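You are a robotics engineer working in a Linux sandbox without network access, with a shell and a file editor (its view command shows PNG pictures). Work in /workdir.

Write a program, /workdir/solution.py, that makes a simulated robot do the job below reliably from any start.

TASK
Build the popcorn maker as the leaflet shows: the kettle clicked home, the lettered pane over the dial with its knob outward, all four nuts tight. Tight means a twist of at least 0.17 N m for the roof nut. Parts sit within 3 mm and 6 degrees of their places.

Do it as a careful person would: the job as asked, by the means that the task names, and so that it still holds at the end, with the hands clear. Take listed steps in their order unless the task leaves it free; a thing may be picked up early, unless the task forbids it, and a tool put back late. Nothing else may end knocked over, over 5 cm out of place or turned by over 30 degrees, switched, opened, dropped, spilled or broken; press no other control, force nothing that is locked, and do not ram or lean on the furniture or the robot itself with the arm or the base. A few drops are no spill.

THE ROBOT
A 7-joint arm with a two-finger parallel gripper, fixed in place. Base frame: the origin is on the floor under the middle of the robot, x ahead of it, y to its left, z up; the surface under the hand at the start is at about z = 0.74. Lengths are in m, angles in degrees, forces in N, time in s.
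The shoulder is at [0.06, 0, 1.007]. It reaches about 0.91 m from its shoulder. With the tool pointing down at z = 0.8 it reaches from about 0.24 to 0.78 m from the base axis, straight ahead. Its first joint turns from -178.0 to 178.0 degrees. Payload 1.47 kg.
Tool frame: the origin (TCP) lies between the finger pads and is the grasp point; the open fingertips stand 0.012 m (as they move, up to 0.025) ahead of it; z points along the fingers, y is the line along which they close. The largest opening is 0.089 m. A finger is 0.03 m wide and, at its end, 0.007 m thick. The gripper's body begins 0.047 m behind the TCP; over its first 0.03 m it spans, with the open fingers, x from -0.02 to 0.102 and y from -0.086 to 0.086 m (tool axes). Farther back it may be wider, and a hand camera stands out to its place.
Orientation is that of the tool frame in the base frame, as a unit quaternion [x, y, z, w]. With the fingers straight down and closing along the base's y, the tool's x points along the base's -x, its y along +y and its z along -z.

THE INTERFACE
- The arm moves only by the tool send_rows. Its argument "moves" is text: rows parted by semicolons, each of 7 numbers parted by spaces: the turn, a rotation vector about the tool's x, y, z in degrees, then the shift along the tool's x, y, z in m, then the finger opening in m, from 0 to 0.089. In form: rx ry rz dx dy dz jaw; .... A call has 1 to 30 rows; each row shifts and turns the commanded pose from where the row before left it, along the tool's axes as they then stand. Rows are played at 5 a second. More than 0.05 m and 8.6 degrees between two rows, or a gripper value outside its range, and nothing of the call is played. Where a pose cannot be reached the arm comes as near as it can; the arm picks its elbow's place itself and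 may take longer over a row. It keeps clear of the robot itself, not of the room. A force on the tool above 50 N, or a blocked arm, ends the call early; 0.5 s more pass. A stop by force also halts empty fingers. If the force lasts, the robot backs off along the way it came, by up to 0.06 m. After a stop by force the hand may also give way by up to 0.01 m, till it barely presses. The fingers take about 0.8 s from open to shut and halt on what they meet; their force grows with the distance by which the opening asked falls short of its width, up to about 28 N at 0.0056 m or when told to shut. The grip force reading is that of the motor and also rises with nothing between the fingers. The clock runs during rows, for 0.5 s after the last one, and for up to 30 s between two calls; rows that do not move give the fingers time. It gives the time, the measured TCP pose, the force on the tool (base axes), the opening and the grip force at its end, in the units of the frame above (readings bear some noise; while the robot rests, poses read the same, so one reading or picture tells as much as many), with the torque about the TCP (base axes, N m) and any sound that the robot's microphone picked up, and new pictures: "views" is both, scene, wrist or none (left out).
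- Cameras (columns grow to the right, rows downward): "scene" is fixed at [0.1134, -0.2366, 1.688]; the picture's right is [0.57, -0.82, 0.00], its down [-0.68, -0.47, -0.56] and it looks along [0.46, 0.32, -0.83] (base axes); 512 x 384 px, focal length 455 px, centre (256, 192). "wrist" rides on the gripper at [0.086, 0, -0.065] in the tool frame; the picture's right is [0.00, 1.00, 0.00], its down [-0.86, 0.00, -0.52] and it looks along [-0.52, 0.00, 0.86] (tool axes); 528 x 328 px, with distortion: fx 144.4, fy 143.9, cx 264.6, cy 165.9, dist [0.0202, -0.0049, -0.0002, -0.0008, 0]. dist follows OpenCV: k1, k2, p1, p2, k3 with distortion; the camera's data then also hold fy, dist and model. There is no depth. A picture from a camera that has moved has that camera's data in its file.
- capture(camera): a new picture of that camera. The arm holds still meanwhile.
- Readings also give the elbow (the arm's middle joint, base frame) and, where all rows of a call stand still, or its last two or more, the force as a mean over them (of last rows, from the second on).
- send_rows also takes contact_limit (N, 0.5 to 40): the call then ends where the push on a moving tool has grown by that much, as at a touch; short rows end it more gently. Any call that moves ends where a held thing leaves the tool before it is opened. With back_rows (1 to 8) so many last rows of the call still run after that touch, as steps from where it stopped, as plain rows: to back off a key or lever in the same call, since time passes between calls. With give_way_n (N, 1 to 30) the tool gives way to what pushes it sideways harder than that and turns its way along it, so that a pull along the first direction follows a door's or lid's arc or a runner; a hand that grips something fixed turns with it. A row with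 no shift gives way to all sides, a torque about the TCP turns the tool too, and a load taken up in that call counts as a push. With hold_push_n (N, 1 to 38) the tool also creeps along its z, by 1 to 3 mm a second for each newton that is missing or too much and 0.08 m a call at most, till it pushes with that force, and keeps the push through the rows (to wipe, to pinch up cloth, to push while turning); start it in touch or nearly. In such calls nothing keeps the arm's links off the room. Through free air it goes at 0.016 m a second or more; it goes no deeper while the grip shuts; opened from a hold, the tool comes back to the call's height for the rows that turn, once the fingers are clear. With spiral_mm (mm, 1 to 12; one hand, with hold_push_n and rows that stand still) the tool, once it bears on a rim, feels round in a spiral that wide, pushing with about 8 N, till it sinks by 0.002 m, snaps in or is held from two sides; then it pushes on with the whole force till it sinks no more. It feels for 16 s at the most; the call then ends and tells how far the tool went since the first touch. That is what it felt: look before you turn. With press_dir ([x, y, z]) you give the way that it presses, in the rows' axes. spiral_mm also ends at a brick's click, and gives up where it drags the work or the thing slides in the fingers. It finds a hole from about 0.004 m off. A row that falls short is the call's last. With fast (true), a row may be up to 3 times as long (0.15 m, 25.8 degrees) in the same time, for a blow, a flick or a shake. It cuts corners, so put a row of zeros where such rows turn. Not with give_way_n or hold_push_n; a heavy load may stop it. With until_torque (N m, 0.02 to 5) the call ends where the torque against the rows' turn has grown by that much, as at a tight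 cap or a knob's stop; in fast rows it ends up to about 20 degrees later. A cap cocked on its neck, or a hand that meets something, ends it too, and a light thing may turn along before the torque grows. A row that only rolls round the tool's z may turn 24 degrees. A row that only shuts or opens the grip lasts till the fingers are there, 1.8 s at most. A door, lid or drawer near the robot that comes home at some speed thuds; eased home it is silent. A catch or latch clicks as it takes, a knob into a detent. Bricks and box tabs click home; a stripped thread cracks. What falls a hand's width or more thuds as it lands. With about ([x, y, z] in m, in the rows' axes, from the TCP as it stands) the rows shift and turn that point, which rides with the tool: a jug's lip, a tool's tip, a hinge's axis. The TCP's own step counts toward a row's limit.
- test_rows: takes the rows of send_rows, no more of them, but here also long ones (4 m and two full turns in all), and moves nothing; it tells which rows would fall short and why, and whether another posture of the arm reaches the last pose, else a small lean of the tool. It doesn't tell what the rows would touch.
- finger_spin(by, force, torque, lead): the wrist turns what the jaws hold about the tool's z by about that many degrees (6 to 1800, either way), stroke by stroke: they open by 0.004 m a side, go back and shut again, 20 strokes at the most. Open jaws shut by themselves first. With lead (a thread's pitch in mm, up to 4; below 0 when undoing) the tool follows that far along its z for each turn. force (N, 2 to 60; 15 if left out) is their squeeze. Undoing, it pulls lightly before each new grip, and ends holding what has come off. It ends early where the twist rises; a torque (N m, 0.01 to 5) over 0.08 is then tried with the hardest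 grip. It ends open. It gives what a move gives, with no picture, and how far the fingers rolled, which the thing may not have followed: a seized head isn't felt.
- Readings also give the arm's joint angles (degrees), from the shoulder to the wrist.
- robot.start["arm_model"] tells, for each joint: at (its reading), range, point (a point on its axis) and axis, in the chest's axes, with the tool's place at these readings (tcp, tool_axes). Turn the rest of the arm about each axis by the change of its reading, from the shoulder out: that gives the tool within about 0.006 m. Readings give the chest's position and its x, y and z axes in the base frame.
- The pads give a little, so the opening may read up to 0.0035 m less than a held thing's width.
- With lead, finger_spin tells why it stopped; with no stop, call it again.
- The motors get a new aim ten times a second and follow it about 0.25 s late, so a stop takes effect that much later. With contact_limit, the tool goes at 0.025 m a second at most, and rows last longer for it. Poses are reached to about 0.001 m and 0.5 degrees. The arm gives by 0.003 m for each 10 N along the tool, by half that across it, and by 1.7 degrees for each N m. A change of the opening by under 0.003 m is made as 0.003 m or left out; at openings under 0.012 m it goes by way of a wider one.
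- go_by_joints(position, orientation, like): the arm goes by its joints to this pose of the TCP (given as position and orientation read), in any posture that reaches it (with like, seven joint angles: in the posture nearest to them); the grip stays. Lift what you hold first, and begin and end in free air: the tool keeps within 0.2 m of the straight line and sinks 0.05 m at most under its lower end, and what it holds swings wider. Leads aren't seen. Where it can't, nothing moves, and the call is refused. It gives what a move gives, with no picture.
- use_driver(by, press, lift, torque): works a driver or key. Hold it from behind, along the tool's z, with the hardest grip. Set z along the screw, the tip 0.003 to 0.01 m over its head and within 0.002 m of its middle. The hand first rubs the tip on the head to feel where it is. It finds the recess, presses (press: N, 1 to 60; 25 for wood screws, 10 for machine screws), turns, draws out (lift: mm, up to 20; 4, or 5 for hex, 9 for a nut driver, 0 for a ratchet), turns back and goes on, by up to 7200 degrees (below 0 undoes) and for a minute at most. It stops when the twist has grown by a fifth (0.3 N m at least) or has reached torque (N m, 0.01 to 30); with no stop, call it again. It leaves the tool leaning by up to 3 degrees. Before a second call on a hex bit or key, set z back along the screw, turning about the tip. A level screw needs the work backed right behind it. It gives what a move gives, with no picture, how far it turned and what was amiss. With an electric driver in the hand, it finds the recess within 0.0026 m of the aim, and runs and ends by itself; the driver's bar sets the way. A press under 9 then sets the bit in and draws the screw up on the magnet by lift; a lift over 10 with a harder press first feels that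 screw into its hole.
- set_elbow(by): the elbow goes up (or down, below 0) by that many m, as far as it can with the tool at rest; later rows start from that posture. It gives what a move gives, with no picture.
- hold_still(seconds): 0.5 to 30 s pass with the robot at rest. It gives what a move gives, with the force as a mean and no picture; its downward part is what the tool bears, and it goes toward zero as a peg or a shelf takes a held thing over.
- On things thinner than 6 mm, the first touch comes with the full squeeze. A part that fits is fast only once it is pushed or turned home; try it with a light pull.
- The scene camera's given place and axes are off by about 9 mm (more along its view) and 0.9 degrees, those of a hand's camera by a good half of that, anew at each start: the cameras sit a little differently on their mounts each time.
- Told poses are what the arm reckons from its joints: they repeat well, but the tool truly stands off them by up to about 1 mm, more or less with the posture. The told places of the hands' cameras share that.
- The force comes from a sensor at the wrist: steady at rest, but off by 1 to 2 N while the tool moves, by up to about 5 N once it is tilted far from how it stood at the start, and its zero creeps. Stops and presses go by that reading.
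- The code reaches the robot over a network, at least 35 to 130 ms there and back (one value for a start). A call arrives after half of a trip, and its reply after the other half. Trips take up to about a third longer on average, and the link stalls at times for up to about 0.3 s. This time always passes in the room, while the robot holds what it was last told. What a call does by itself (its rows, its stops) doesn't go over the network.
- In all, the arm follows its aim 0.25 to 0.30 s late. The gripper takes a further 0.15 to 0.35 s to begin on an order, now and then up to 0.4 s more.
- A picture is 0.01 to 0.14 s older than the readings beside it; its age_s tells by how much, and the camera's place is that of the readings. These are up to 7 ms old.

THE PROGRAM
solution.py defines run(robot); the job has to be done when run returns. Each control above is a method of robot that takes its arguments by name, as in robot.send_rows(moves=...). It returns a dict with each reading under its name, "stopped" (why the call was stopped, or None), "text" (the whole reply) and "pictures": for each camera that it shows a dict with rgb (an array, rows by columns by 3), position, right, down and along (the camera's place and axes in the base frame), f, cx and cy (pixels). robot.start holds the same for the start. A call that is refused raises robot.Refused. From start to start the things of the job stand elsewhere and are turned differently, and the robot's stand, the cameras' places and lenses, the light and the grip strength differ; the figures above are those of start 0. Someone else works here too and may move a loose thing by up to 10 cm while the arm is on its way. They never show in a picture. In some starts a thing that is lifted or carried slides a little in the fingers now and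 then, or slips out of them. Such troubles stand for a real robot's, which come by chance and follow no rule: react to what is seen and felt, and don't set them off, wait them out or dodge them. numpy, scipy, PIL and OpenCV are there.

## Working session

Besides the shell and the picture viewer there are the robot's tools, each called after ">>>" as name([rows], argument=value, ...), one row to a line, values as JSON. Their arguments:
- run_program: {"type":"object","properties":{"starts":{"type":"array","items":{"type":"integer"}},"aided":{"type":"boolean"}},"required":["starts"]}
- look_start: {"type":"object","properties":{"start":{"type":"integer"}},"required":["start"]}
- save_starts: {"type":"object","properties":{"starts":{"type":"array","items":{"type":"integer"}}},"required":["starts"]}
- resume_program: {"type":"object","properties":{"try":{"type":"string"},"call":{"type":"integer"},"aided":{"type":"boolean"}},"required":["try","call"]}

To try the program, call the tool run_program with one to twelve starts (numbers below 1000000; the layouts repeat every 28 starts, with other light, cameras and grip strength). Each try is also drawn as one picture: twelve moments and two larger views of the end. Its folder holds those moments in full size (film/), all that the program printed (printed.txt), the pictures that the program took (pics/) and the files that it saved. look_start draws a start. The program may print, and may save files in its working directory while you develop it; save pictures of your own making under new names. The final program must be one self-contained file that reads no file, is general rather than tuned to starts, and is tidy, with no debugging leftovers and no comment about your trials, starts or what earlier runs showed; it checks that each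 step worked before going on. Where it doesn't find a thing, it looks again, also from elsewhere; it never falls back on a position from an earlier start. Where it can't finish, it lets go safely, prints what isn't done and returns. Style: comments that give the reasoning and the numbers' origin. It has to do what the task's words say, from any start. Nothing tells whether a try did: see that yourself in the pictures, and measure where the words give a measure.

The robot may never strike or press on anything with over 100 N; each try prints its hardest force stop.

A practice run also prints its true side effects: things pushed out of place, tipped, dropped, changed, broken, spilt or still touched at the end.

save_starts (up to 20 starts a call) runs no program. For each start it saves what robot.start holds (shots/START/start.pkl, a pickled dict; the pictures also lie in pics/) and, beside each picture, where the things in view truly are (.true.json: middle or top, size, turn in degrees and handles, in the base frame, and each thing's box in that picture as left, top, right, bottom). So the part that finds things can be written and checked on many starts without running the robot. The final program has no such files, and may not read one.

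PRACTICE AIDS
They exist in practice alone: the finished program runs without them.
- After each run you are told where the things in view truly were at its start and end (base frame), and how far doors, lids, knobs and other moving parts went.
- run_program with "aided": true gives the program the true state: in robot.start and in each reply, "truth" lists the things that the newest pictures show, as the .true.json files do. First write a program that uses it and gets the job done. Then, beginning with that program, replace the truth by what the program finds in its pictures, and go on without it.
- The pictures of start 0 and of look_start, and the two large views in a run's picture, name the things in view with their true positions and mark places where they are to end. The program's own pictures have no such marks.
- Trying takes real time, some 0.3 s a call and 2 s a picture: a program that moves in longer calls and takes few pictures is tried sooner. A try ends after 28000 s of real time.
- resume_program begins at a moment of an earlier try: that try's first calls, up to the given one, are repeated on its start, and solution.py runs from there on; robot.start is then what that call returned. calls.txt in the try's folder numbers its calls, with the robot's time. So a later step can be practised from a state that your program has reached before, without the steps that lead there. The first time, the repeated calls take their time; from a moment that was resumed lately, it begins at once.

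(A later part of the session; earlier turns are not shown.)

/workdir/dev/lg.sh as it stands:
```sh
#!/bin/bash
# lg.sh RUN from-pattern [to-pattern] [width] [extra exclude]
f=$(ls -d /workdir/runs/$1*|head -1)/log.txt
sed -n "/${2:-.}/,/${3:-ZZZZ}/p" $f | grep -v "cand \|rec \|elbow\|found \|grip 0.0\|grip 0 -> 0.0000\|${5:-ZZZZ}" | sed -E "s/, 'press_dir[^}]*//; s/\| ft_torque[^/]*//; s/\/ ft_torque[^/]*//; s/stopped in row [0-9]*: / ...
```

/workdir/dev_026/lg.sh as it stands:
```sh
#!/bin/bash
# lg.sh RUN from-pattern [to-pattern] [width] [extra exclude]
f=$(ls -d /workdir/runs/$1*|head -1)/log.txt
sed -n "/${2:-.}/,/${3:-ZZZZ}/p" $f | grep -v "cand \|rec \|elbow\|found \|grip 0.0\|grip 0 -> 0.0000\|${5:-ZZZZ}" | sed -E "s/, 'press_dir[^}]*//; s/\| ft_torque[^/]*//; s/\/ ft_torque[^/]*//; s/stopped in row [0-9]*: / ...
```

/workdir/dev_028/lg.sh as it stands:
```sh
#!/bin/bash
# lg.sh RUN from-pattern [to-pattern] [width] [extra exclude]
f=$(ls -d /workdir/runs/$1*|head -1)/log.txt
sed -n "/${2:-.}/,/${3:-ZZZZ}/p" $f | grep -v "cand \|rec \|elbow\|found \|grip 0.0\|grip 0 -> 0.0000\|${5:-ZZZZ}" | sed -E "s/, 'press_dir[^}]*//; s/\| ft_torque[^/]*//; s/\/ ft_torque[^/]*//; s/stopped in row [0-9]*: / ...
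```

>>> run_program(starts=[202,203,209,215,206,210,211,214,218,223,204,199])

```text
start 202: the program ran to its end; ended at 2189 s after 858 calls; force stops 0; side effects: none; picture: runs/029_start202/film.png
truly, at the start (base frame, m): popcorn maker base middle [0.664, -0.06, 0.839], turned -90.0 degrees; popcorn catcher middle [0.71, 0.114, 0.76], turned -176.0 degrees; kernel stirrer middle [0.337, -0.147, 0.756], turned -79.0 degrees; kettle lid middle [0.567, -0.259, 0.759], turned -101.0 degrees; corner post middle [0.523, 0.325, 0.81], turned -90.0 degrees; corner post middle [0.523, 0.255, 0.81], turned -90.0 degrees; corner post middle [0.523, 0.185, 0.81], turned -90.0 degrees; corner post middle [0.523, 0.115, 0.81], turned -90.0 degrees; side pane middle [0.726, -0.38, 0.807], turned -90.0 degrees; side pane middle [0.661, -0.38, 0.807], turned -90.0 degrees; side pane middle [0.596, -0.38, 0.807], turned -90.0 degrees; hatch pane middle [0.525, -0.38, 0.807], turned -90.0 degrees; popcorn maker roof middle [0.668, 0.275, 0.767], turned -90.0 degrees; popping kettle middle [0.701, -0.186, 0.772], turned 84.0 degrees; roof nut middle [0.459, -0.026, 0.753], turned -93.0 degrees; roof nut middle [0.464, -0.169, 0.752], turned -87.0 degrees
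truly, at the end (base frame, m): popcorn maker base middle [0.624, -0.056, 0.839], turned -90.0 degrees; popcorn catcher middle [0.629, -0.056, 0.81], turned 90.0 degrees; corner post middle [0.563, 0.009, 0.856], turned -92.0 degrees; corner post middle [0.563, -0.121, 0.856], turned -89.0 degrees; corner post middle [0.693, -0.122, 0.856], turned -90.0 degrees; corner post middle [0.694, 0.008, 0.856], turned -90.0 degrees; side pane middle [0.629, 0.009, 0.857], turned 0.0 degrees; side pane middle [0.628, -0.121, 0.857], turned 0.0 degrees; side pane middle [0.693, -0.056, 0.857], turned -91.0 degrees; hatch pane middle [0.557, -0.056, 0.857], turned -90.0 degrees; popcorn maker roof middle [0.629, -0.056, 0.937], turned -90.0 degrees; popping kettle middle [0.628, -0.056, 0.85], turned 128.0 degrees; roof nut middle [0.563, -0.121, 0.932], turned 6.0 degrees; roof nut middle [0.694, 0.009, 0.932], turned -134.0 degrees; roof nut middle [0.564, 0.009, 0.932], turned -9.0 degrees; roof nut middle [0.693, -0.121, 0.932], turned 102.0 degrees
Mishap: the fingers missed the nut.
The popcorn maker is built.

start 203: the program ran to its end; ended at 2326 s after 1001 calls; force stops 0; side effects: none; picture: runs/029_start203/film.png
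truly, at the start (base frame, m): popcorn maker base middle [0.593, 0.11, 0.839], turned -96.0 degrees; popcorn catcher middle [0.68, 0.348, 0.76], turned 22.0 degrees; kernel stirrer middle [0.465, -0.055, 0.76], turned -167.0 degrees; kettle lid middle [0.761, 0.078, 0.759], turned 137.0 degrees; corner post middle [0.523, 0.525, 0.81], turned -90.0 degrees; corner post middle [0.523, 0.455, 0.81], turned -90.0 degrees; corner post middle [0.523, 0.385, 0.81], turned -90.0 degrees; corner post middle [0.523, 0.315, 0.81], turned -90.0 degrees; side pane middle [0.726, -0.18, 0.807], turned -90.0 degrees; side pane middle [0.661, -0.18, 0.807], turned -90.0 degrees; side pane middle [0.596, -0.18, 0.807], turned -90.0 degrees; hatch pane middle [0.525, -0.18, 0.807], turned -90.0 degrees; popcorn maker roof middle [0.639, 0.522, 0.767], turned 173.0 degrees; popping kettle middle [0.678, -0.047, 0.772], turned -122.0 degrees; roof nut middle [0.532, 0.256, 0.757], turned -117.0 degrees; roof nut middle [0.398, 0.258, 0.749], turned -89.0 degrees
truly, at the end (base frame, m): popcorn maker base middle [0.592, 0.109, 0.839], turned -97.0 degrees; popcorn catcher middle [0.596, 0.109, 0.81], turned -97.0 degrees; corner post middle [0.539, 0.181, 0.856], turned -97.0 degrees; corner post middle [0.524, 0.052, 0.856], turned -97.0 degrees; corner post middle [0.668, 0.165, 0.856], turned -97.0 degrees; side pane middle [0.588, 0.045, 0.857], turned -7.0 degrees; side pane middle [0.603, 0.173, 0.857], turned -7.0 degrees; side pane middle [0.66, 0.101, 0.857], turned 83.0 degrees; hatch pane middle [0.525, 0.117, 0.857], turned -97.0 degrees; popcorn maker roof middle [0.597, 0.11, 0.937], turned 173.0 degrees; popping kettle middle [0.596, 0.109, 0.85], turned -89.0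 degrees; roof nut middle [0.653, 0.036, 0.932], turned -120.0 degrees; roof nut middle [0.524, 0.052, 0.932], turned 80.0 degrees; roof nut middle [0.539, 0.181, 0.932], turned 82.0 degrees; roof nut middle [0.567, 0.062, 0.932], turned -163.0 degrees; popcorn maker leaflet middle [0.878, 0.355, 0.873], turned -89.0 degrees
Mishap: a nut does not screw down.
Mishap: a nut does not screw down.
Mishap: no nut was found.
Mishap: the base is no longer where it was.
Mishap: the base is no longer where it was.
Mishap: the base was not found.
Mishap: the base was not found.
Not built in: 1 nut.

start 209: the program ran to its end; ended at 2163 s after 896 calls; force stops 0; side effects: none; picture: runs/029_start209/film.png
truly, at the start (base frame, m): popcorn maker base middle [0.664, 0.04, 0.839], turned -90.0 degrees; popcorn catcher middle [0.653, 0.204, 0.76], turned -165.0 degrees; kernel stirrer middle [0.527, -0.096, 0.764], turned 105.0 degrees; kettle lid middle [0.618, -0.125, 0.759], turned -90.0 degrees; corner post middle [0.523, 0.425, 0.81], turned -90.0 degrees; corner post middle [0.523, 0.355, 0.81], turned -90.0 degrees; corner post middle [0.523, 0.285, 0.81], turned -90.0 degrees; corner post middle [0.523, 0.215, 0.81], turned -90.0 degrees; side pane middle [0.726, -0.28, 0.807], turned -90.0 degrees; side pane middle [0.661, -0.28, 0.807], turned -90.0 degrees; side pane middle [0.596, -0.28, 0.807], turned -90.0 degrees; hatch pane middle [0.525, -0.28, 0.807], turned -90.0 degrees; popcorn maker roof middle [0.648, 0.384, 0.767], turned 87.0 degrees; popping kettle middle [0.728, -0.113, 0.772], turned 5.0 degrees; roof nut middle [0.448, -0.102, 0.749], turned -168.0 degrees; roof nut middle [0.46, 0.221, 0.752], turned 84.0 degrees
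truly, at the end (base frame, m): popcorn maker base middle [0.621, 0.038, 0.839], turned -89.0 degrees; popcorn catcher middle [0.626, 0.039, 0.81], turned 179.0 degrees; corner post middle [0.689, 0.105, 0.856], turned -90.0 degrees; side pane middle [0.623, 0.104, 0.857], turned 1.0 degrees; side pane middle [0.69, 0.04, 0.857], turned 91.0 degrees; popcorn maker roof middle [0.625, 0.038, 0.937], turned 91.0 degrees; roof nut middle [0.465, 0.32, 0.753], turned 9.0 degrees; roof nut middle [0.691, -0.026, 0.932], turned -142.0 degrees
Mishap: the nut is no longer where it was.
Mishap: a part slipped out of the fingers.
Mishap: a part slipped out of the fingers.
Mishap: the nut cannot be taken so that it fits.
Mishap: the nut cannot be taken so that it fits.
Mishap: the nut cannot be taken so that it fits.
Mishap: the nut cannot be taken so that it fits.
Mishap: the nut cannot be taken so that it fits.
Not built in: 1 nut.

start 215: the program ran to its end; ended at 1939 s after 718 calls; force stops 0; side effects: none; picture: runs/029_start215/film.png
truly, at the start (base frame, m): popcorn maker base middle [0.664, 0.04, 0.839], turned -90.0 degrees; popcorn catcher middle [0.678, 0.21, 0.76], turned -90.0 degrees; kernel stirrer middle [0.401, -0.041, 0.756], turned -86.0 degrees; kettle lid middle [0.569, -0.14, 0.759], turned 57.0 degrees; corner post middle [0.523, 0.425, 0.81], turned -90.0 degrees; corner post middle [0.523, 0.355, 0.81], turned -90.0 degrees; corner post middle [0.523, 0.285, 0.81], turned -90.0 degrees; corner post middle [0.523, 0.215, 0.81], turned -90.0 degrees; side pane middle [0.726, -0.28, 0.807], turned -90.0 degrees; side pane middle [0.661, -0.28, 0.807], turned -90.0 degrees; side pane middle [0.596, -0.28, 0.807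], turned -90.0 degrees; hatch pane middle [0.525, -0.28, 0.807], turned -90.0 degrees; popcorn maker roof middle [0.668, 0.375, 0.767], turned -90.0 degrees; popping kettle middle [0.784, -0.135, 0.768], turned -152.0 degrees; roof nut middle [0.464, 0.222, 0.749], turned 116.0 degrees; roof nut middle [0.484, 0.1, 0.757], turned 155.0 degrees
truly, at the end (base frame, m): popcorn maker base middle [0.625, 0.038, 0.839], turned -90.0 degrees; popcorn catcher middle [0.628, 0.038, 0.81], turned -90.0 degrees; corner post middle [0.563, 0.102, 0.856], turned -90.0 degrees; corner post middle [0.564, -0.027, 0.856], turned -89.0 degrees; corner post middle [0.694, -0.027, 0.856], turned -91.0 degrees; corner post middle [0.694, 0.103, 0.856], turned -90.0 degrees; side pane middle [0.629, 0.103, 0.857], turned 0.0 degrees; side pane middle [0.694, 0.038, 0.857], turned 90.0 degrees; hatch pane middle [0.557, 0.037, 0.857], turned -90.0 degrees; popcorn maker roof middle [0.629, 0.038, 0.937], turned -90.0 degrees; roof nut middle [0.694, -0.027, 0.932], turned 57.0 degrees; roof nut middle [0.693, 0.103, 0.932], turned 124.0 degrees; roof nut middle [0.563, 0.103, 0.932], turned 77.0 degrees; roof nut middle [0.564, -0.027, 0.932], turned -144.0 degrees; popcorn maker board middle [0.623, 0.04, 0.756], turned -90.0 degrees; popcorn maker leaflet middle [0.878, 0.28, 0.873], turned -90.0 degrees
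The popcorn maker is built.

start 206: the program ran to its end; ended at 1881 s after 711 calls; force stops 0; side effects: none; picture: runs/029_start206/film.png
truly, at the start (base frame, m): popcorn maker base middle [0.664, 0.04, 0.839], turned -90.0 degrees; popcorn catcher middle [0.678, 0.21, 0.76], turned -90.0 degrees; kernel stirrer middle [0.52, 0.024, 0.764], turned 176.0 degrees; kettle lid middle [0.598, -0.144, 0.759], turned 167.0 degrees; corner post middle [0.523, 0.425, 0.81], turned -90.0 degrees; corner post middle [0.523, 0.355, 0.81], turned -90.0 degrees; corner post middle [0.523, 0.285, 0.81], turned -90.0 degrees; corner post middle [0.523, 0.215, 0.81], turned -90.0 degrees; side pane middle [0.726, -0.28, 0.807], turned -90.0 degrees; side pane middle [0.661, -0.28, 0.807], turned -90.0 degrees; side pane middle [0.596, -0.28, 0.807], turned -90.0 degrees; hatch pane middle [0.525, -0.28, 0.807], turned -90.0 degrees; popcorn maker roof middle [0.668, 0.375, 0.767], turned -90.0 degrees; popping kettle middle [0.695, -0.16, 0.772], turned -123.0 degrees; roof nut middle [0.538, -0.181, 0.757], turned -3.0 degrees; roof nut middle [0.464, -0.062, 0.749], turned -172.0 degrees
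truly, at the end (base frame, m): popcorn maker base middle [0.623, 0.036, 0.839], turned -91.0 degrees; popcorn catcher middle [0.627, 0.035, 0.81], turned -91.0 degrees; corner post middle [0.563, 0.102, 0.856], turned -90.0 degrees; corner post middle [0.561, -0.028, 0.856], turned -92.0 degrees; corner post middle [0.691, -0.03, 0.856], turned -91.0 degrees; corner post middle [0.693, 0.1, 0.856], turned -91.0 degrees; side pane middle [0.626, -0.03, 0.857], turned -1.0 degrees; side pane middle [0.692, 0.034, 0.857], turned 89.0 degrees; side pane middle [0.628, 0.101, 0.857], turned -1.0 degrees; hatch pane middle [0.556, 0.037, 0.857], turned -91.0 degrees; popcorn maker roof middle [0.627, 0.035, 0.937], turned -91.0 degrees; roof nut middle [0.691, -0.03, 0.932], turned 42.0 degrees; roof nut middle [0.563, 0.102, 0.932], turned -161.0 degrees; roof nut middle [0.561, -0.028, 0.932], turned 18.0 degrees; roof nut middle [0.693, 0.1, 0.932], turned 74.0 degrees; popcorn maker board middle [0.623, 0.04, 0.756], turned -90.0 degrees
The popcorn maker is built.

start 210: the program ran to its end; ended at 1776 s after 651 calls; force stops 0; side effects: none; picture: runs/029_start210/film.png
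truly, at the start (base frame, m): popcorn maker base middle [0.664, -0.06, 0.839], turned -90.0 degrees; popcorn catcher middle [0.678, 0.11, 0.76], turned -90.0 degrees; kernel stirrer middle [0.517, -0.192, 0.764], turned 12.0 degrees; kettle lid middle [0.602, -0.203, 0.759], turned -127.0 degrees; corner post middle [0.523, 0.325, 0.81], turned -90.0 degrees; corner post middle [0.523, 0.255, 0.81], turned -90.0 degrees; corner post middle [0.523, 0.185, 0.81], turned -90.0 degrees; corner post middle [0.523, 0.115, 0.81], turned -90.0 degrees; side pane middle [0.726, -0.38, 0.807], turned -90.0 degrees; side pane middle [0.661, -0.38, 0.807], turned -90.0 degrees; side pane middle [0.596, -0.38, 0.807], turned -90.0 degrees; hatch pane middle [0.525, -0.38, 0.807], turned -90.0 degrees; popcorn maker roof middle [0.655, 0.317, 0.767], turned 69.0 degrees; popping kettle middle [0.719, -0.271, 0.772], turned 120.0 degrees; roof nut middle [0.347, 0.032, 0.749], turned -50.0 degrees; roof nut middle [0.4, -0.118, 0.749], turned 76.0 degrees
truly, at the end (base frame, m): popcorn maker base middle [0.624, -0.055, 0.839], turned -90.0 degrees; popcorn catcher middle [0.628, -0.056, 0.81], turned -92.0 degrees; corner post middle [0.563, 0.009, 0.856], turned -90.0 degrees; corner post middle [0.563, -0.121, 0.856], turned -90.0 degrees; corner post middle [0.693, -0.12, 0.856], turned -91.0 degrees; corner post middle [0.693, 0.01, 0.856], turned -89.0 degrees; side pane middle [0.629, 0.009, 0.857], turned 0.0 degrees; side pane middle [0.694, -0.056, 0.857], turned -90.0 degrees; hatch pane middle [0.557, -0.057, 0.857], turned -90.0 degrees; popcorn maker roof middle [0.628, -0.056, 0.937], turned 0.0 degrees; roof nut middle [0.693, -0.12, 0.932], turned -88.0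 degrees; roof nut middle [0.563, -0.121, 0.932], turned 51.0 degrees; roof nut middle [0.693, 0.01, 0.932], turned 19.0 degrees; roof nut middle [0.563, 0.009, 0.932], turned 116.0 degrees; popcorn maker board middle [0.623, -0.06, 0.756], turned -90.0 degrees; popcorn maker leaflet middle [0.878, 0.18, 0.873], turned -90.0 degrees
The popcorn maker is built.

start 211: the program ran to its end; ended at 1673 s after 906 calls; force stops 0; side effects: none; picture: runs/029_start211/film.png
truly, at the start (base frame, m): popcorn maker base middle [0.664, 0.04, 0.839], turned -90.0 degrees; popcorn catcher middle [0.678, 0.21, 0.76], turned -90.0 degrees; kernel stirrer middle [0.437, -0.201, 0.756], turned -148.0 degrees; kettle lid middle [0.667, -0.112, 0.759], turned -176.0 degrees; corner post middle [0.523, 0.425, 0.81], turned -90.0 degrees; corner post middle [0.523, 0.355, 0.81], turned -90.0 degrees; corner post middle [0.523, 0.285, 0.81], turned -90.0 degrees; corner post middle [0.523, 0.215, 0.81], turned -90.0 degrees; side pane middle [0.726, -0.28, 0.807], turned -90.0 degrees; side pane middle [0.661, -0.28, 0.807], turned -90.0 degrees; side pane middle [0.596, -0.28, 0.807], turned -90.0 degrees; hatch pane middle [0.525, -0.28, 0.807], turned -90.0 degrees; popcorn maker roof middle [0.66, 0.457, 0.767], turned -90.0 degrees; popping kettle middle [0.75, -0.093, 0.772], turned 148.0 degrees; roof nut middle [0.418, -0.08, 0.749], turned 174.0 degrees; roof nut middle [0.371, 0.234, 0.749], turned 92.0 degrees
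truly, at the end (base frame, m): popcorn maker base middle [0.624, 0.038, 0.839], turned -90.0 degrees; popcorn catcher middle [0.628, 0.038, 0.81], turned -90.0 degrees; kettle lid middle [0.628, 0.038, 0.88], turned -144.0 degrees; corner post middle [0.563, 0.103, 0.856], turned -90.0 degrees; corner post middle [0.563, -0.027, 0.856], turned -91.0 degrees; corner post middle [0.693, -0.027, 0.856], turned -90.0 degrees; corner post middle [0.693, 0.104, 0.856], turned -92.0 degrees; side pane middle [0.629, -0.027, 0.857], turned 0.0 degrees; side pane middle [0.62, -0.148, 0.749], turned 49.0 degrees; side pane middle [0.627, 0.104, 0.857], turned 1.0 degrees; hatch pane middle [0.523, -0.28, 0.807], turned -90.0 degrees; popcorn maker roof middle [0.66, 0.457, 0.767], turned -90.0 degrees; popping kettle middle [0.628, 0.038, 0.85], turned 165.0 degrees; roof nut middle [0.418, -0.08, 0.749], turned 174.0 degrees; roof nut middle [0.371, 0.234, 0.749], turned 92.0 degrees; roof nut middle [0.463, -0.07, 0.749], turned 9.0 degrees
Mishap: a part slipped out of the fingers.
Mishap: no side pane was found.
Mishap: no side pane was found.
Mishap: no side pane was found.
Mishap: no side pane was found.
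Mishap: no side pane was found.
Not built in: 1 side pane, 1 lettered pane, 1 roof, 4 nut.

start 214: the program ran to its end; ended at 1958 s after 818 calls; force stops 0; side effects: none; picture: runs/029_start214/film.png
truly, at the start (base frame, m): popcorn maker base middle [0.642, 0.082, 0.839], turned -116.0 degrees; popcorn catcher middle [0.667, 0.267, 0.76], turned 101.0 degrees; kernel stirrer middle [0.413, 0.126, 0.756], turned -177.0 degrees; kettle lid middle [0.573, -0.083, 0.759], turned -64.0 degrees; corner post middle [0.523, 0.475, 0.81], turned -90.0 degrees; corner post middle [0.523, 0.405, 0.81], turned -90.0 degrees; corner post middle [0.523, 0.335, 0.81], turned -90.0 degrees; corner post middle [0.523, 0.265, 0.81], turned -90.0 degrees; side pane middle [0.726, -0.23, 0.807], turned -90.0 degrees; side pane middle [0.661, -0.23, 0.807], turned -90.0 degrees; side pane middle [0.596, -0.23, 0.807], turned -90.0 degrees; hatch pane middle [0.525, -0.23, 0.807], turned -90.0 degrees; popcorn maker roof middle [0.649, 0.487, 0.767], turned 165.0 degrees; popping kettle middle [0.74, -0.09, 0.772], turned 19.0 degrees; roof nut middle [0.408, 0.07, 0.749], turned 86.0 degrees; roof nut middle [0.447, -0.075, 0.749], turned 97.0 degrees
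truly, at the end (base frame, m): popcorn maker base middle [0.6, 0.077, 0.839], turned -116.0 degrees; popcorn catcher middle [0.605, 0.075, 0.81], turned 64.0 degrees; corner post middle [0.634, -0.012, 0.856], turned 153.0 degrees; corner post middle [0.574, 0.162, 0.856], turned -117.0 degrees; corner post middle [0.517, 0.045, 0.856], turned -27.0 degrees; corner post middle [0.691, 0.104, 0.856], turned -25.0 degrees; side pane middle [0.576, 0.016, 0.857], turned -26.0 degrees; side pane middle [0.663, 0.046, 0.857], turned 64.0 degrees; hatch pane middle [0.54, 0.106, 0.857], turned -116.0 degrees; popcorn maker roof middle [0.604, 0.075, 0.937], turned 154.0 degrees; popping kettle middle [0.604, 0.075, 0.85], turned 38.0 degrees; roof nut middle [0.772, 0.148, 0.752], turned 51.0 degrees; roof nut middle [0.634, -0.012, 0.932], turned 94.0 degrees; roof nut middle [0.574, 0.162, 0.932], turned 2.0 degrees; roof nut middle [0.517, 0.045, 0.932], turned -99.0 degrees; popcorn maker leaflet middle [0.881, 0.297, 0.873], turned -91.0 degrees
Mishap: the fingers missed the lid.
Mishap: a nut does not screw down.
Mishap: the nut cannot be taken so that it fits.
Mishap: the nut cannot be taken so that it fits.
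Mishap: the nut cannot be taken so that it fits.
Mishap: the nut cannot be taken so that it fits.
Not built in: 1 nut.

start 218: the program ran to its end; ended at 1921 s after 770 calls; force stops 0; side effects: none; picture: runs/029_start218/film.png
truly, at the start (base frame, m): popcorn maker base middle [0.664, 0.04, 0.839], turned -90.0 degrees; popcorn catcher middle [0.678, 0.21, 0.76], turned -90.0 degrees; kernel stirrer middle [0.449, -0.28, 0.756], turned -15.0 degrees; kettle lid middle [0.588, -0.159, 0.759], turned 1.0 degrees; corner post middle [0.523, 0.425, 0.81], turned -90.0 degrees; corner post middle [0.523, 0.355, 0.81], turned -90.0 degrees; corner post middle [0.523, 0.285, 0.81], turned -90.0 degrees; corner post middle [0.523, 0.215, 0.81], turned -90.0 degrees; side pane middle [0.726, -0.28, 0.807], turned -90.0 degrees; side pane middle [0.661, -0.28, 0.807], turned -90.0 degrees; side pane middle [0.596, -0.28, 0.807], turned -90.0 degrees; hatch pane middle [0.525, -0.28, 0.807], turned -90.0 degrees; popcorn maker roof middle [0.668, 0.375, 0.767], turned -90.0 degrees; popping kettle middle [0.735, -0.128, 0.772], turned 0.0 degrees; roof nut middle [0.337, 0.193, 0.749], turned -150.0 degrees; roof nut middle [0.529, -0.099, 0.757], turned 66.0 degrees
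truly, at the end (base frame, m): popcorn maker base middle [0.625, 0.038, 0.839], turned -90.0 degrees; popcorn catcher middle [0.629, 0.039, 0.81], turned -90.0 degrees; corner post middle [0.564, 0.103, 0.856], turned -89.0 degrees; corner post middle [0.564, -0.027, 0.856], turned -87.0 degrees; corner post middle [0.694, -0.027, 0.856], turned -88.0 degrees; corner post middle [0.694, 0.104, 0.856], turned -89.0 degrees; side pane middle [0.629, -0.026, 0.857], turned 0.0 degrees; side pane middle [0.629, 0.104, 0.857], turned 0.0 degrees; side pane middle [0.694, 0.039, 0.857], turned 89.0 degrees; hatch pane middle [0.558, 0.039, 0.857], turned -91.0 degrees; popcorn maker roof middle [0.629, 0.037, 0.937], turned -90.0 degrees; roof nut middle [0.694, 0.103, 0.932], turned 165.0 degrees; roof nut middle [0.564, 0.103, 0.932], turned 74.0 degrees; roof nut middle [0.564, -0.027, 0.932], turned 116.0 degrees; roof nut middle [0.694, -0.027, 0.932], turned 163.0 degrees; popcorn maker board middle [0.623, 0.04, 0.756], turned -90.0 degrees
Mishap: a part slipped out of the fingers.
The popcorn maker is built.

start 223: the program ran to its end; ended at 2026 s after 939 calls; force stops 0; side effects: none; picture: runs/029_start223/film.png
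truly, at the start (base frame, m): popcorn maker base middle [0.664, 0.04, 0.839], turned -90.0 degrees; popcorn catcher middle [0.678, 0.21, 0.76], turned -90.0 degrees; kernel stirrer middle [0.503, 0.151, 0.764], turned -128.0 degrees; kettle lid middle [0.618, -0.125, 0.759], turned -90.0 degrees; corner post middle [0.523, 0.425, 0.81], turned -90.0 degrees; corner post middle [0.523, 0.355, 0.81], turned -90.0 degrees; corner post middle [0.523, 0.285, 0.81], turned -90.0 degrees; corner post middle [0.523, 0.215, 0.81], turned -90.0 degrees; side pane middle [0.726, -0.28, 0.807], turned -90.0 degrees; side pane middle [0.661, -0.28, 0.807], turned -90.0 degrees; side pane middle [0.596, -0.28, 0.807], turned -90.0 degrees; hatch pane middle [0.525, -0.28, 0.807], turned -90.0 degrees; popcorn maker roof middle [0.668, 0.375, 0.767], turned -90.0 degrees; popping kettle middle [0.756, -0.162, 0.772], turned 37.0 degrees; roof nut middle [0.432, -0.032, 0.749], turned 137.0 degrees; roof nut middle [0.437, 0.204, 0.749], turned 150.0 degrees
truly, at the end (base frame, m): popcorn maker base middle [0.623, 0.037, 0.839], turned -91.0 degrees; popcorn catcher middle [0.627, 0.036, 0.81], turned -90.0 degrees; corner post middle [0.563, 0.103, 0.856], turned 178.0 degrees; corner post middle [0.561, -0.027, 0.856], turned -88.0 degrees; corner post middle [0.693, 0.101, 0.856], turned -90.0 degrees; side pane middle [0.626, -0.028, 0.857], turned -1.0 degrees; side pane middle [0.628, 0.101, 0.857], turned -1.0 degrees; side pane middle [0.692, 0.035, 0.857], turned 89.0 degrees; hatch pane middle [0.556, 0.038, 0.857], turned -91.0 degrees; popcorn maker roof middle [0.627, 0.036, 0.937], turned -91.0 degrees; popping kettle middle [0.627, 0.037, 0.85], turned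 80.0 degrees; roof nut middle [0.432, -0.032, 0.749], turned 137.0 degrees; roof nut middle [0.561, -0.027, 0.932], turned 89.0 degrees; roof nut middle [0.691, -0.029, 0.932], turned -69.0 degrees; roof nut middle [0.516, 0.33, 0.761], turned -146.0 degrees; popcorn maker leaflet middle [0.878, 0.268, 0.873], turned -90.0 degrees
Mishap: the nut does not go home.
Mishap: the nut does not go home.
Mishap: the base was not found.
Mishap: the fingers met something on their way to the nut.
Mishap: the fingers met something on their way to the nut.
Mishap: the base was not found.
Mishap: the base was not found.
Mishap: the base was not found.
Not built in: 2 nut.

start 204: the program ran to its end; ended at 1946 s after 705 calls; force stops 0; side effects: none; picture: runs/029_start204/film.png
truly, at the start (base frame, m): popcorn maker base middle [0.664, 0.04, 0.839], turned -90.0 degrees; popcorn catcher middle [0.678, 0.21, 0.76], turned -90.0 degrees; kernel stirrer middle [0.496, -0.15, 0.764], turned -123.0 degrees; kettle lid middle [0.618, -0.125, 0.759], turned -90.0 degrees; corner post middle [0.523, 0.425, 0.81], turned -90.0 degrees; corner post middle [0.523, 0.355, 0.81], turned -90.0 degrees; corner post middle [0.523, 0.285, 0.81], turned -90.0 degrees; corner post middle [0.523, 0.215, 0.81], turned -90.0 degrees; side pane middle [0.726, -0.28, 0.807], turned -90.0 degrees; side pane middle [0.661, -0.28, 0.807], turned -90.0 degrees; side pane middle [0.596, -0.28, 0.807], turned -90.0 degrees; hatch pane middle [0.525, -0.28, 0.807], turned -90.0 degrees; popcorn maker roof middle [0.666, 0.392, 0.767], turned 170.0 degrees; popping kettle middle [0.737, -0.136, 0.772], turned 151.0 degrees; roof nut middle [0.484, -0.028, 0.757], turned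 -44.0 degrees; roof nut middle [0.444, 0.128, 0.749], turned -139.0 degrees
truly, at the end (base frame, m): popcorn maker base middle [0.623, 0.037, 0.839], turned -90.0 degrees; popcorn catcher middle [0.627, 0.037, 0.81], turned -90.0 degrees; corner post middle [0.561, 0.102, 0.856], turned -91.0 degrees; corner post middle [0.562, -0.028, 0.856], turned -88.0 degrees; corner post middle [0.692, -0.027, 0.856], turned -89.0 degrees; corner post middle [0.691, 0.103, 0.856], turned -90.0 degrees; side pane middle [0.627, 0.102, 0.857], turned 0.0 degrees; side pane middle [0.692, 0.038, 0.857], turned 90.0 degrees; hatch pane middle [0.555, 0.036, 0.857], turned -90.0 degrees; popcorn maker roof middle [0.626, 0.037, 0.937], turned -180.0 degrees; popping kettle middle [0.627, 0.037, 0.85], turned -179.0 degrees; roof nut middle [0.561, 0.102, 0.932], turned -56.0 degrees; roof nut middle [0.562, -0.028, 0.932], turned 23.0 degrees; roof nut middle [0.691, 0.103, 0.932], turned -13.0 degrees; roof nut middle [0.692, -0.027, 0.932], turned 34.0 degrees; popcorn maker board middle [0.623, 0.04, 0.756], turned -90.0 degrees
The popcorn maker is built.

start 199: the program ran to its end; ended at 2037 s after 766 calls; force stops 0; side effects: none; picture: runs/029_start199/film.png
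truly, at the start (base frame, m): popcorn maker base middle [0.664, 0.04, 0.839], turned -90.0 degrees; popcorn catcher middle [0.707, 0.206, 0.76], turned 171.0 degrees; kernel stirrer middle [0.511, 0.062, 0.764], turned 162.0 degrees; kettle lid middle [0.61, -0.173, 0.759], turned 2.0 degrees; corner post middle [0.523, 0.425, 0.81], turned -90.0 degrees; corner post middle [0.523, 0.355, 0.81], turned -90.0 degrees; corner post middle [0.523, 0.285, 0.81], turned -90.0 degrees; corner post middle [0.523, 0.215, 0.81], turned -90.0 degrees; side pane middle [0.726, -0.28, 0.807], turned -90.0 degrees; side pane middle [0.661, -0.28, 0.807], turned -90.0 degrees; side pane middle [0.596, -0.28, 0.807], turned -90.0 degrees; hatch pane middle [0.525, -0.28, 0.807], turned -90.0 degrees; popcorn maker roof middle [0.668, 0.403, 0.767], turned -74.0 degrees; popping kettle middle [0.755, -0.15, 0.772], turned 25.0 degrees; roof nut middle [0.463, -0.079, 0.752], turned 90.0 degrees; roof nut middle [0.36, 0.238, 0.749], turned -148.0 degrees
truly, at the end (base frame, m): popcorn maker base middle [0.62, 0.035, 0.839], turned -91.0 degrees; popcorn catcher middle [0.624, 0.034, 0.81], turned 89.0 degrees; corner post middle [0.561, 0.101, 0.856], turned -91.0 degrees; corner post middle [0.558, -0.029, 0.856], turned -93.0 degrees; corner post middle [0.688, -0.032, 0.856], turned -93.0 degrees; corner post middle [0.691, 0.098, 0.856], turned -91.0 degrees; side pane middle [0.624, -0.03, 0.857], turned -1.0 degrees; side pane middle [0.625, 0.1, 0.857], turned -1.0 degrees; side pane middle [0.69, 0.034, 0.857], turned 89.0 degrees; hatch pane middle [0.554, 0.037, 0.857], turned -91.0 degrees; popcorn maker roof middle [0.624, 0.034, 0.937], turned -91.0 degrees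; popping kettle middle [0.624, 0.035, 0.85], turned 54.0 degrees; roof nut middle [0.688, -0.032, 0.932], turned -14.0 degrees; roof nut middle [0.561, 0.101, 0.932], turned 156.0 degrees; roof nut middle [0.691, 0.098, 0.932], turned -179.0 degrees; roof nut middle [0.558, -0.029, 0.932], turned 144.0 degrees
The popcorn maker is built.
```

```bash
cd /workdir; bash dev/lg.sh 029_start203 "=== done 13" ZZZZ 210 "settle\|go_by_j" | head -110
```

```text
[1116s c625] === done 13 nut
[1131s c632] inspect nut <.4209 .3705 0.74 yaw 0.0 tilt 0.0> 0.72 [-0.2 -0. 0.2]
[1131s c632] plan nut <.4209 .3705 0.74 yaw 0.0 tilt 0.0> 0.45 (<.4209 .3705 .7739 yaw 45.0 tilt 180.0>, <.5256 .0496 .9588 yaw 9.2 tilt 180.0>)
[1138s c634] pregrasp nut 0.8 [-0. -0.8 0. ]
[1144s c638] grip 0 -> .0248 28.0000 [-1.1 1.1 0. ]
[1150s c642] held nut like 0.75 0.76 d [-0.4 -0.2 -0.5] 0.4 
[1150s c642] base <.5971 .1077 .7999 yaw 174.4 tilt 0.0> q 0.46 [ 0.2 -0. 0. ] .1600
[1158s c649] rows 7 cl2 off [0.4 0.1 3.1] <.5264 .0496 .9649 yaw 9.2 tilt 179.8> F [-1.3 0.8 0.4] | CONTACT
[1158s c649] nut rests 6.1000
[1184s c650] finger_spin {'by': 1440, 'lead': 1.0, 'torque': 0.25, 'force': 15} <.526 .0505 .9649 yaw 39.2 tilt 179.5> F [-1. 1. -0.3] | the grip shut on nothing | / fingers rolled: 150.0 / strokes: 2
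[1186s c651] finger_spin {'by': -1440, 'lead': -1.0, 'torque': 0.5, 'force': 15} <.526 .0505 .9649 yaw 39.2 tilt 179.5> F [-1. 1. -0.4] | the jaws are shut, and hold nothing | / fingers rolled: 0.0 / strokes: 0
[1188s c652] finger_spin {'by': -1440, 'lead': -1.0, 'torque': 0.5, 'force': 15} <.526 .0505 .9649 yaw 39.2 tilt 179.5> F [-0.9 0.9 -0.4] | the jaws are shut, and hold nothing | / fingers rolled: 0.0 / strokes:
[1191s c653] finger_spin {'by': -1440, 'lead': -1.0, 'torque': 0.5, 'force': 15} <.526 .0505 .9649 yaw 39.2 tilt 179.5> F [-1. 1. -0.4] | the jaws are shut, and hold nothing | / fingers rolled: 0.0 / strokes: 0
[1193s c654] finger_spin {'by': -1440, 'lead': -1.0, 'torque': 0.5, 'force': 15} <.526 .0505 .9649 yaw 39.2 tilt 179.5> F [-1. 0.9 -0.3] | the jaws are shut, and hold nothing | / fingers rolled: 0.0 / strokes: 
[1193s c654] MISHAP a nut does not screw down
[1213s c664] inspect nut <.4098 .3663 .7524 yaw 102.9 tilt 90.0> 0.02 [-2.1 -1.5 3.4]
[1270s c690] inspect nut <.3983 .2579 0.74 yaw 0.0 tilt 0.0> 0.74 [-0.3 2. 0. ]
[1270s c690] plan nut <.3983 .2579 0.74 yaw 0.0 tilt 0.0> 0.45 (<.3983 .2579 .7739 yaw 30.0 tilt 180.0>, <.526 .0494 .9588 yaw 9.4 tilt 180.0>)
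[1276s c692] pregrasp nut 0.79 [-0.4 -1. 0. ]
[1282s c696] grip 0 -> .0248 28.3 [-1. 1. 0.]
[1288s c700] held nut like 0.72 0.72 d [ 0.1 -0.1 -0. ] 1.1 
[1288s c700] base <.597 .108 .7999 yaw 174.4 tilt 0.0> q 0.53 [-0.1 0.2 0. ] .0100
[1295s c707] rows 7 cl2 off [0.7 0. 8.4] <.5268 .0497 .9701 yaw 9.3 tilt 179.9> F [-1.2 0.8 -0.6] | CONTACT
[1295s c707] nut rests 11.3000
[1299s c708] rows 3 push3 off [-2.2 0.6 -7.1] <.5246 .0503 .963 yaw 9.5 tilt 179.5> F [-1.3 -0.3 -1.7] | SANK| / the tool went since the first touch: [-.0021, .0004, -.0069]
[1299s c708] nut rests 4.2000
[1363s c709] finger_spin {'by': 1440, 'lead': 1.0, 'torque': 0.25, 'force': 15} <.5246 .0511 .9624 yaw -141.5 tilt 179.7> F [-1. 0.4 -0.7] | / fingers rolled: 1050.0 / strokes: 7
[1427s c710] finger_spin {'by': 1440, 'lead': 1.0, 'torque': 0.25, 'force': 15} <.5243 .0509 .9597 yaw -141.5 tilt 179.9> F [-0.6 0.3 -0.5] | / fingers rolled: 900.0 / strokes: 6
[1472s c711] finger_spin {'by': 1440, 'lead': 1.0, 'torque': 0.25, 'force': 15} <.5243 .0508 .9584 yaw 5.3 tilt 179.2> F [-0.9 0.4 -0.4] | the twist at the wrist rose to the torque asked for | / fingers rolled:
[1482s c717] rows 9 cl2 off [0.8 0.2 3.7] <.5256 .0477 .9659 yaw 5.3 tilt 179.7> F [-1.1 0.6 0.2] | CONTACT
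[1482s c717] touch -1.3000
[1483s c718] === done 14 nut
[1498s c725] inspect nut <.4196 -.2105 0.74 yaw -0.0 tilt 0.0> 0.69 [-1.6 1.6 0. ]
[1498s c725] plan nut <.4196 -.2105 0.74 yaw -0.0 tilt 0.0> 0.45 (<.4196 -.2105 .7739 yaw -30.0 tilt 180.0>, <.5387 .179 .9588 yaw 24.4 tilt 180.0>)
[1506s c727] pregrasp nut 0.72 [-0.2 -0.1 0. ]
[1513s c733] grip 0 -> .0244 27.5 [-0.8 0.4 -0.5]
[1519s c737] held nut like 0.78 0.8 d [-0.2 -0.4 -0.1] 2.7 
[1519s c737] base <.597 .1091 .7999 yaw 174.0 tilt 0.0> q 0.64 [0.1 1.2 0. ] -.4000
[1525s c742] rows 7 cl2 off [-0.7 0. 0.7] <.5394 .1805 .9648 yaw 24.1 tilt 179.6> F [-0.7 -0.3 -3.8] | CONTACT
[1525s c742] nut rests 4.3000
[1546s c743] finger_spin {'by': 1440, 'lead': 1.0, 'torque': 0.25, 'force': 15} <.5406 .1807 .9752 yaw 44.2 tilt 179.6> F [-0.7 0.2 -0.2] | the grip shut on nothing | / fingers rolled: 160.0 / strokes: 2
[1564s c744] finger_spin {'by': -1440, 'lead': -1.0, 'torque': 0.5, 'force': 15} <.5414 .1802 .9755 yaw 56.9 tilt 179.7> F [-0.7 0.1 -0.7] | it turns too hard, or the strokes slip, at about 0.02 N m | / fingers
[1564s c744] MISHAP a nut does not screw down
[1567s c746] held nut like -.0000 -.0000 d [-0.9 -1.4 2.7] -2.0000 
[1572s c748] held nut like -.0000 0.01 d [ -0.9 0.6 -10.5] -12.1 
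[1598s c762] inspect nut <.4231 -.2162 .7524 yaw -75.1 tilt 90.0> 0.02 [-5.6 -8.4 14.1]
[1657s c788] inspect nut <.3801 .1903 0.74 yaw -0.0 tilt 0.0> 0.75 [-0.2 1.7 0. ]
[1657s c788] plan nut <.3801 .1903 0.74 yaw -0.0 tilt 0.0> 0.45 (<.3801 .1903 .7739 yaw 30.0 tilt 180.0>, <.5392 .1806 .9588 yaw 24.0 tilt 180.0>)
[1664s c790] pregrasp nut 0.79 [-0.1 -1. 0. ]
[1672s c796] grip 0 -> .0244 28.2 [-1. 0.3 -0.6]
[1677s c800] held nut like 0.69 0.7 d [ 0.1 -0.2 -0.3] 1.3 
[1677s c800] base <.5969 .1097 .7999 yaw 173.9 tilt 0.0> q 0.61 [-0.1 0.6 0. ] -.0700
[1679s c802] rows 5 cl3 off [ 0.7 -0.8 13.2] <.5404 .1806 .9859 yaw 24.0 tilt 179.8> F [-1. 0.1 0.2] | CONTACT
[1679s c802] nut rests 25.2000
[1691s c803] rows 3 push3 off [-2.7 -1. -9.2] <.5377 .1796 .9767 yaw 24.1 tilt 180.0> F [-1. 0.1 1. ] | SANK| / the tool went since the first touch: [-.0024, -.0016, -.0092]
[1691s c803] nut rests 16.0000
[1694s c806] held nut like 0.77 0.8 d [ 0.1 -0.2 -0.2] 3.0000 
[1694s c806] base <.5969 .1099 .7999 yaw 173.8 tilt 0.0> q 0.53 [0. 0.2 0. ] -.1400
[1696s c808] rows 4 cl3 off [0.1 0.4 4. ] <0.54 .1822 .9767 yaw 24.1 tilt 180.0> F [-1.3 0.2 0.4] | CONTACT
[1696s c808] nut rests 16.0000
[1703s c809] rows 3 push3 off [ -0.6 -1.6 -11.8] <.5394 .1806 .9649 yaw 24.1 tilt 179.9> F [-0.6 -0.1 0. ] | SANK| / the tool went since the first touch: [-.0007, -.0012, -.0115] / heard: thud
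[1703s c809] nut rests 4.2000
[1770s c810] finger_spin {'by': 1440, 'lead': 1.0, 'torque': 0.25, 'force': 15} <.5395 .1808 .9605 yaw -176.3 tilt 179.8> F [-1.1 0.2 -0.4] | / fingers rolled: 1100.0 / strokes: 7
[1833s c811] finger_spin {'by': 1440, 'lead': 1.0, 'torque': 0.25, 'force': 15} <.5387 .1799 .9579 yaw -177.0 tilt 179.0> F [-0.6 0.2 -0.8] | / fingers rolled: 900.0 / strokes: 6
[1868s c812] finger_spin {'by': 1440, 'lead': 1.0, 'torque': 0.25, 'force': 15} <.5386 .1803 .9575 yaw 6.0 tilt 179.2> F [-1.1 0.4 -0.5] | the twist at the wrist rose to the torque asked for | / fingers rolled:
[1876s c818] rows 9 cl2 off [ 0.1 -0. 3.5] <.5387 .177 .9657 yaw 6.0 tilt 179.8> F [-1.3 0.3 0.2] | CONTACT
[1876s c818] touch -1.5000
[1878s c819] === done 15 nut
[1929s c845] inspect nut <.4374 .2779 0.74 yaw -0.0 tilt 0.0> 0.71 [-0.1 1.3 0. ]
[1929s c845] plan nut <.4374 .2779 0.74 yaw -0.0 tilt 0.0> 0.45 (<.4374 .2779 .7739 yaw 30.0 tilt 180.0>, <.6545 .0382 .9588 yaw 8.8 tilt 180.0>)
[1936s c847] pregrasp nut 0.8 [ 1. -1.4 0. ]
[1943s c852] grip 0 -> .0244 28.0000 [-1.1 0.1 -0.8]
[1948s c856] held nut like 0.75 0.79 d [ 0.1 -0.3 0.6] 1.6 
[1948s c856] base <.597 .1095 .7999 yaw 173.7 tilt 0.0> q 0.48 [ 0. -0.4 0. ] -.0400
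[1956s c863] rows 7 cl2 off [-0.4 0.2 2.8] <.6545 .0385 .9651 yaw 8.7 tilt 179.8> F [-1.2 0. -0.1] | CONTACT
[1956s c863] nut rests 5.8000
[2020s c864] finger_spin {'by': 1440, 'lead': 1.0, 'torque': 0.25, 'force': 15} <.6525 .036 .9618 yaw 178.6 tilt 179.4> F [-0.7 0.2 -0.9] | / fingers rolled: 1090.0 / strokes: 7
[2081s c865] finger_spin {'by': 1440, 'lead': 1.0, 'torque': 0.25, 'force': 15} <.6528 .0365 .9589 yaw -161.7 tilt 178.9> F [-0.9 0.3 -1.2] | / fingers rolled: 880.0 / strokes: 6
[2128s c866] finger_spin {'by': 1440, 'lead': 1.0, 'torque': 0.25, 'force': 15} <.6532 .0353 .9562 yaw -47.5 tilt 178.4> F [-1.2 0.5 -0.8] | the twist at the wrist rose to the torque asked for | / fingers rolle
[2137s c872] rows 9 cl2 off [0.2 0.7 3.7] <.6511 .0333 .9659 yaw -47.5 tilt 179.8> F [-1.3 0.4 0.1] | CONTACT
[2137s c872] touch -1.3000
[2138s c873] === done 16 nut
[2160s c892] MISHAP no nut was found
[2208s c916] dial [0.6 0.6 0. 0.3]
[2218s c923] base <.8475 .3334 0.79 yaw -177.6 tilt 0.0> q 0.21 [-1.9 -0.2 0. ] -.0600
[2218s c923] MISHAP the base is no longer where it was
[2251s c947] dial [0.6 0.6 0. 0.25]
[2261s c954] base <.8497 .3203 0.79 yaw 178.3 tilt 0.0> q 0.21 [-1. -0.3 0. ] -.8300
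[2261s c954] MISHAP the base is no longer where it was
[2286s c976] MISHAP the base was not found
[2318s c998] MISHAP the base was not found
```

```bash
cd /workdir; grep -E "c(649|650|742|743|744) " runs/029_start203/log.txt | cut -c1-700; echo; for d in runs/02[5-9]_*; do grep -h -E "nut rests|finger_spin \{'by': 1440" $d/log.txt | awk -v d=$d '/nut rests/{r=r" "$NF; next} {if(r!=""){ match($0,/\| [^|]*\|/); printf "%s:%s; ", r, (substr($0,RSTART,RLENGTH) ~ /None/)?"ok":substr($0,RSTART,30); r=""}} END{print d}'; done | sed -E 's/(\.[0-9])000/\1/g; s/runs\///' | grep ":"
```

```text
[1158s c649 p120]   rows 7 {'contact_limit': 2} off [0.4 0.1 3.1] <0.5264 0.0496 0.9649 yaw 9.2 tilt 179.8> gap 0.0248 F [-1.3  0.8  0.4] | stopped in row 7: the force on the tool changed by as much as was asked; the commanded pos | ft_torque: [-0.12, -0.18, 0.01]
[1158s c649 p120]   nut rests 6.1000
[1184s c650 p120] finger_spin {'by': 1440, 'lead': 1.0, 'torque': 0.25, 'force': 15} <0.5260 0.0505 0.9649 yaw 39.2 tilt 179.5> gap 0.0000 F [-1.   1.  -0.3] | the grip shut on nothing | mean force: [-0.95, 0.98, -0.32] / ft_torque: [-0.16, -0.17, 0.03] / fingers rolled: 150.0 / strokes: 2
[1525s c742 p143]   rows 7 {'contact_limit': 2} off [-0.7  0.   0.7] <0.5394 0.1805 0.9648 yaw 24.1 tilt 179.6> gap 0.0244 F [-0.7 -0.3 -3.8] | stopped in row 7: the force on the tool changed by as much as was asked; the commanded pos | ft_torque: [-0.07, -0.12, 0.02]
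[1525s c742 p143]   nut rests 4.3000
[1546s c743 p143] finger_spin {'by': 1440, 'lead': 1.0, 'torque': 0.25, 'force': 15} <0.5406 0.1807 0.9752 yaw 44.2 tilt 179.6> gap 0.0000 F [-0.7  0.2 -0.2] | the grip shut on nothing | mean force: [-0.72, 0.13, 1.15] / ft_torque: [-0.05, -0.14, 0.01] / fingers rolled: 160.0 / strokes: 2
[1564s c744 p143] finger_spin {'by': -1440, 'lead': -1.0, 'torque': 0.5, 'force': 15} <0.5414 0.1802 0.9755 yaw 56.9 tilt 179.7> gap 0.0127 F [-0.7  0.1 -0.7] | it turns too hard, or the strokes slip, at about 0.02 N m | mean force: [-0.78, 0.14, -0.62] / ft_torque: [-0.04, -0.12, 0.02] / fingers rolled: -1.0 / strokes: 2
[1564s c744 p143] MISHAP a nut does not screw down

 8.0 6.2:ok;  6.3:ok;  6.2:ok;  6.2:ok; 025_start112
 5.7:ok;  5.6:ok;  5.5:ok;  5.9:ok; 025_start121
 4.9:ok;  5.0:ok;  6.9 5.6:ok;  5.2:ok; 026_start114
 5.8:ok;  5.9:ok;  5.9:ok;  6.3:ok; 026_start115
 5.6:ok;  5.6:ok;  5.3:ok;  5.2:ok; 026_start117
 5.3:ok;  5.5:ok; 026_start118
 6.3:ok;  6.6 6.1:ok;  6.2:ok;  5.9:ok; 026_start124
 6.2:ok;  6.1:ok;  8.3 6.5:ok;  6.2:ok; 026_start136
 8.0 6.0:ok;  5.9:ok;  5.8:ok;  7.6 6.0:ok; 026_start138
 6.3:ok;  6.5:ok;  6.0:ok;  6.4:ok; 027_start141
 7.6 5.9:ok;  6.4:ok;  6.0:ok; 027_start146
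 7.4 5.7:ok;  5.6:ok;  5.9:ok;  6.2:ok; 027_start151
 6.0:ok;  6.1:ok;  6.1:ok;  2.6:ok;  4.4:| the jaws are shut, and hold ; 027_start153
 5.8:ok;  7.9 5.9:ok;  6.5:ok;  7.8 5.8:ok; 027_start156
 7.4 6.6:ok;  6.3:ok;  8.4 6.5:ok;  6.2:ok; 027_start157
 7.7 5.8:ok;  7.7 5.8:ok;  7.9 6.2:ok;  7.0 6.3:ok; 027_start160
 6.3:ok;  6.3:ok;  6.6 6.6:ok;  6.1:ok; 027_start161
 4.4:ok;  6.1:ok;  6.6 4.8:ok;  6.8 4.7:ok; 027_start163
 8.0 6.3:ok;  6.2:ok;  5.8:ok;  6.2:ok; 027_start165
 7.9 6.0:ok;  6.7 7.3:ok;  8.0 7.2:ok;  6.9 6.9:ok; 029_start199
 6.8 6.1:ok;  5.8:ok;  5.9:ok;  6.2:ok; 029_start202
 6.1:| the grip shut on nothing | m;  11.3 4.2:ok;  4.3:| the grip shut on nothing | m;  25.2 16.0 16.0 4.2:ok;  5.8:ok; 029_start203
 5.9:ok;  5.8:ok;  5.9:ok;  6.1:ok; 029_start204
 6.5 6.2:ok;  8.4 6.7:ok;  6.4:ok;  8.6 6.7:ok; 029_start206
 6.7 6.6:ok;  6.5 6.5:ok;  6.5 8.4 6.7 6.3:ok; 029_start209
 6.0:ok;  6.0:ok;  6.2:ok;  6.5:ok; 029_start210
 6.0:ok;  5.8:ok;  5.9:ok;  6.0:| the grip shut on nothing | m; 029_start214
 5.7:ok;  5.7:ok;  6.1:ok;  5.5:ok; 029_start215
 7.6 5.8:ok;  6.1:ok;  6.1:ok;  7.1 5.8:ok; 029_start218
 7.8 7.6 9.5 7.9 9.9 8.2 7.7 7.7 8.1 8.1 8.1 8.1 9.0 6.8:ok;  7.3 7.2:ok; 029_start223
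```

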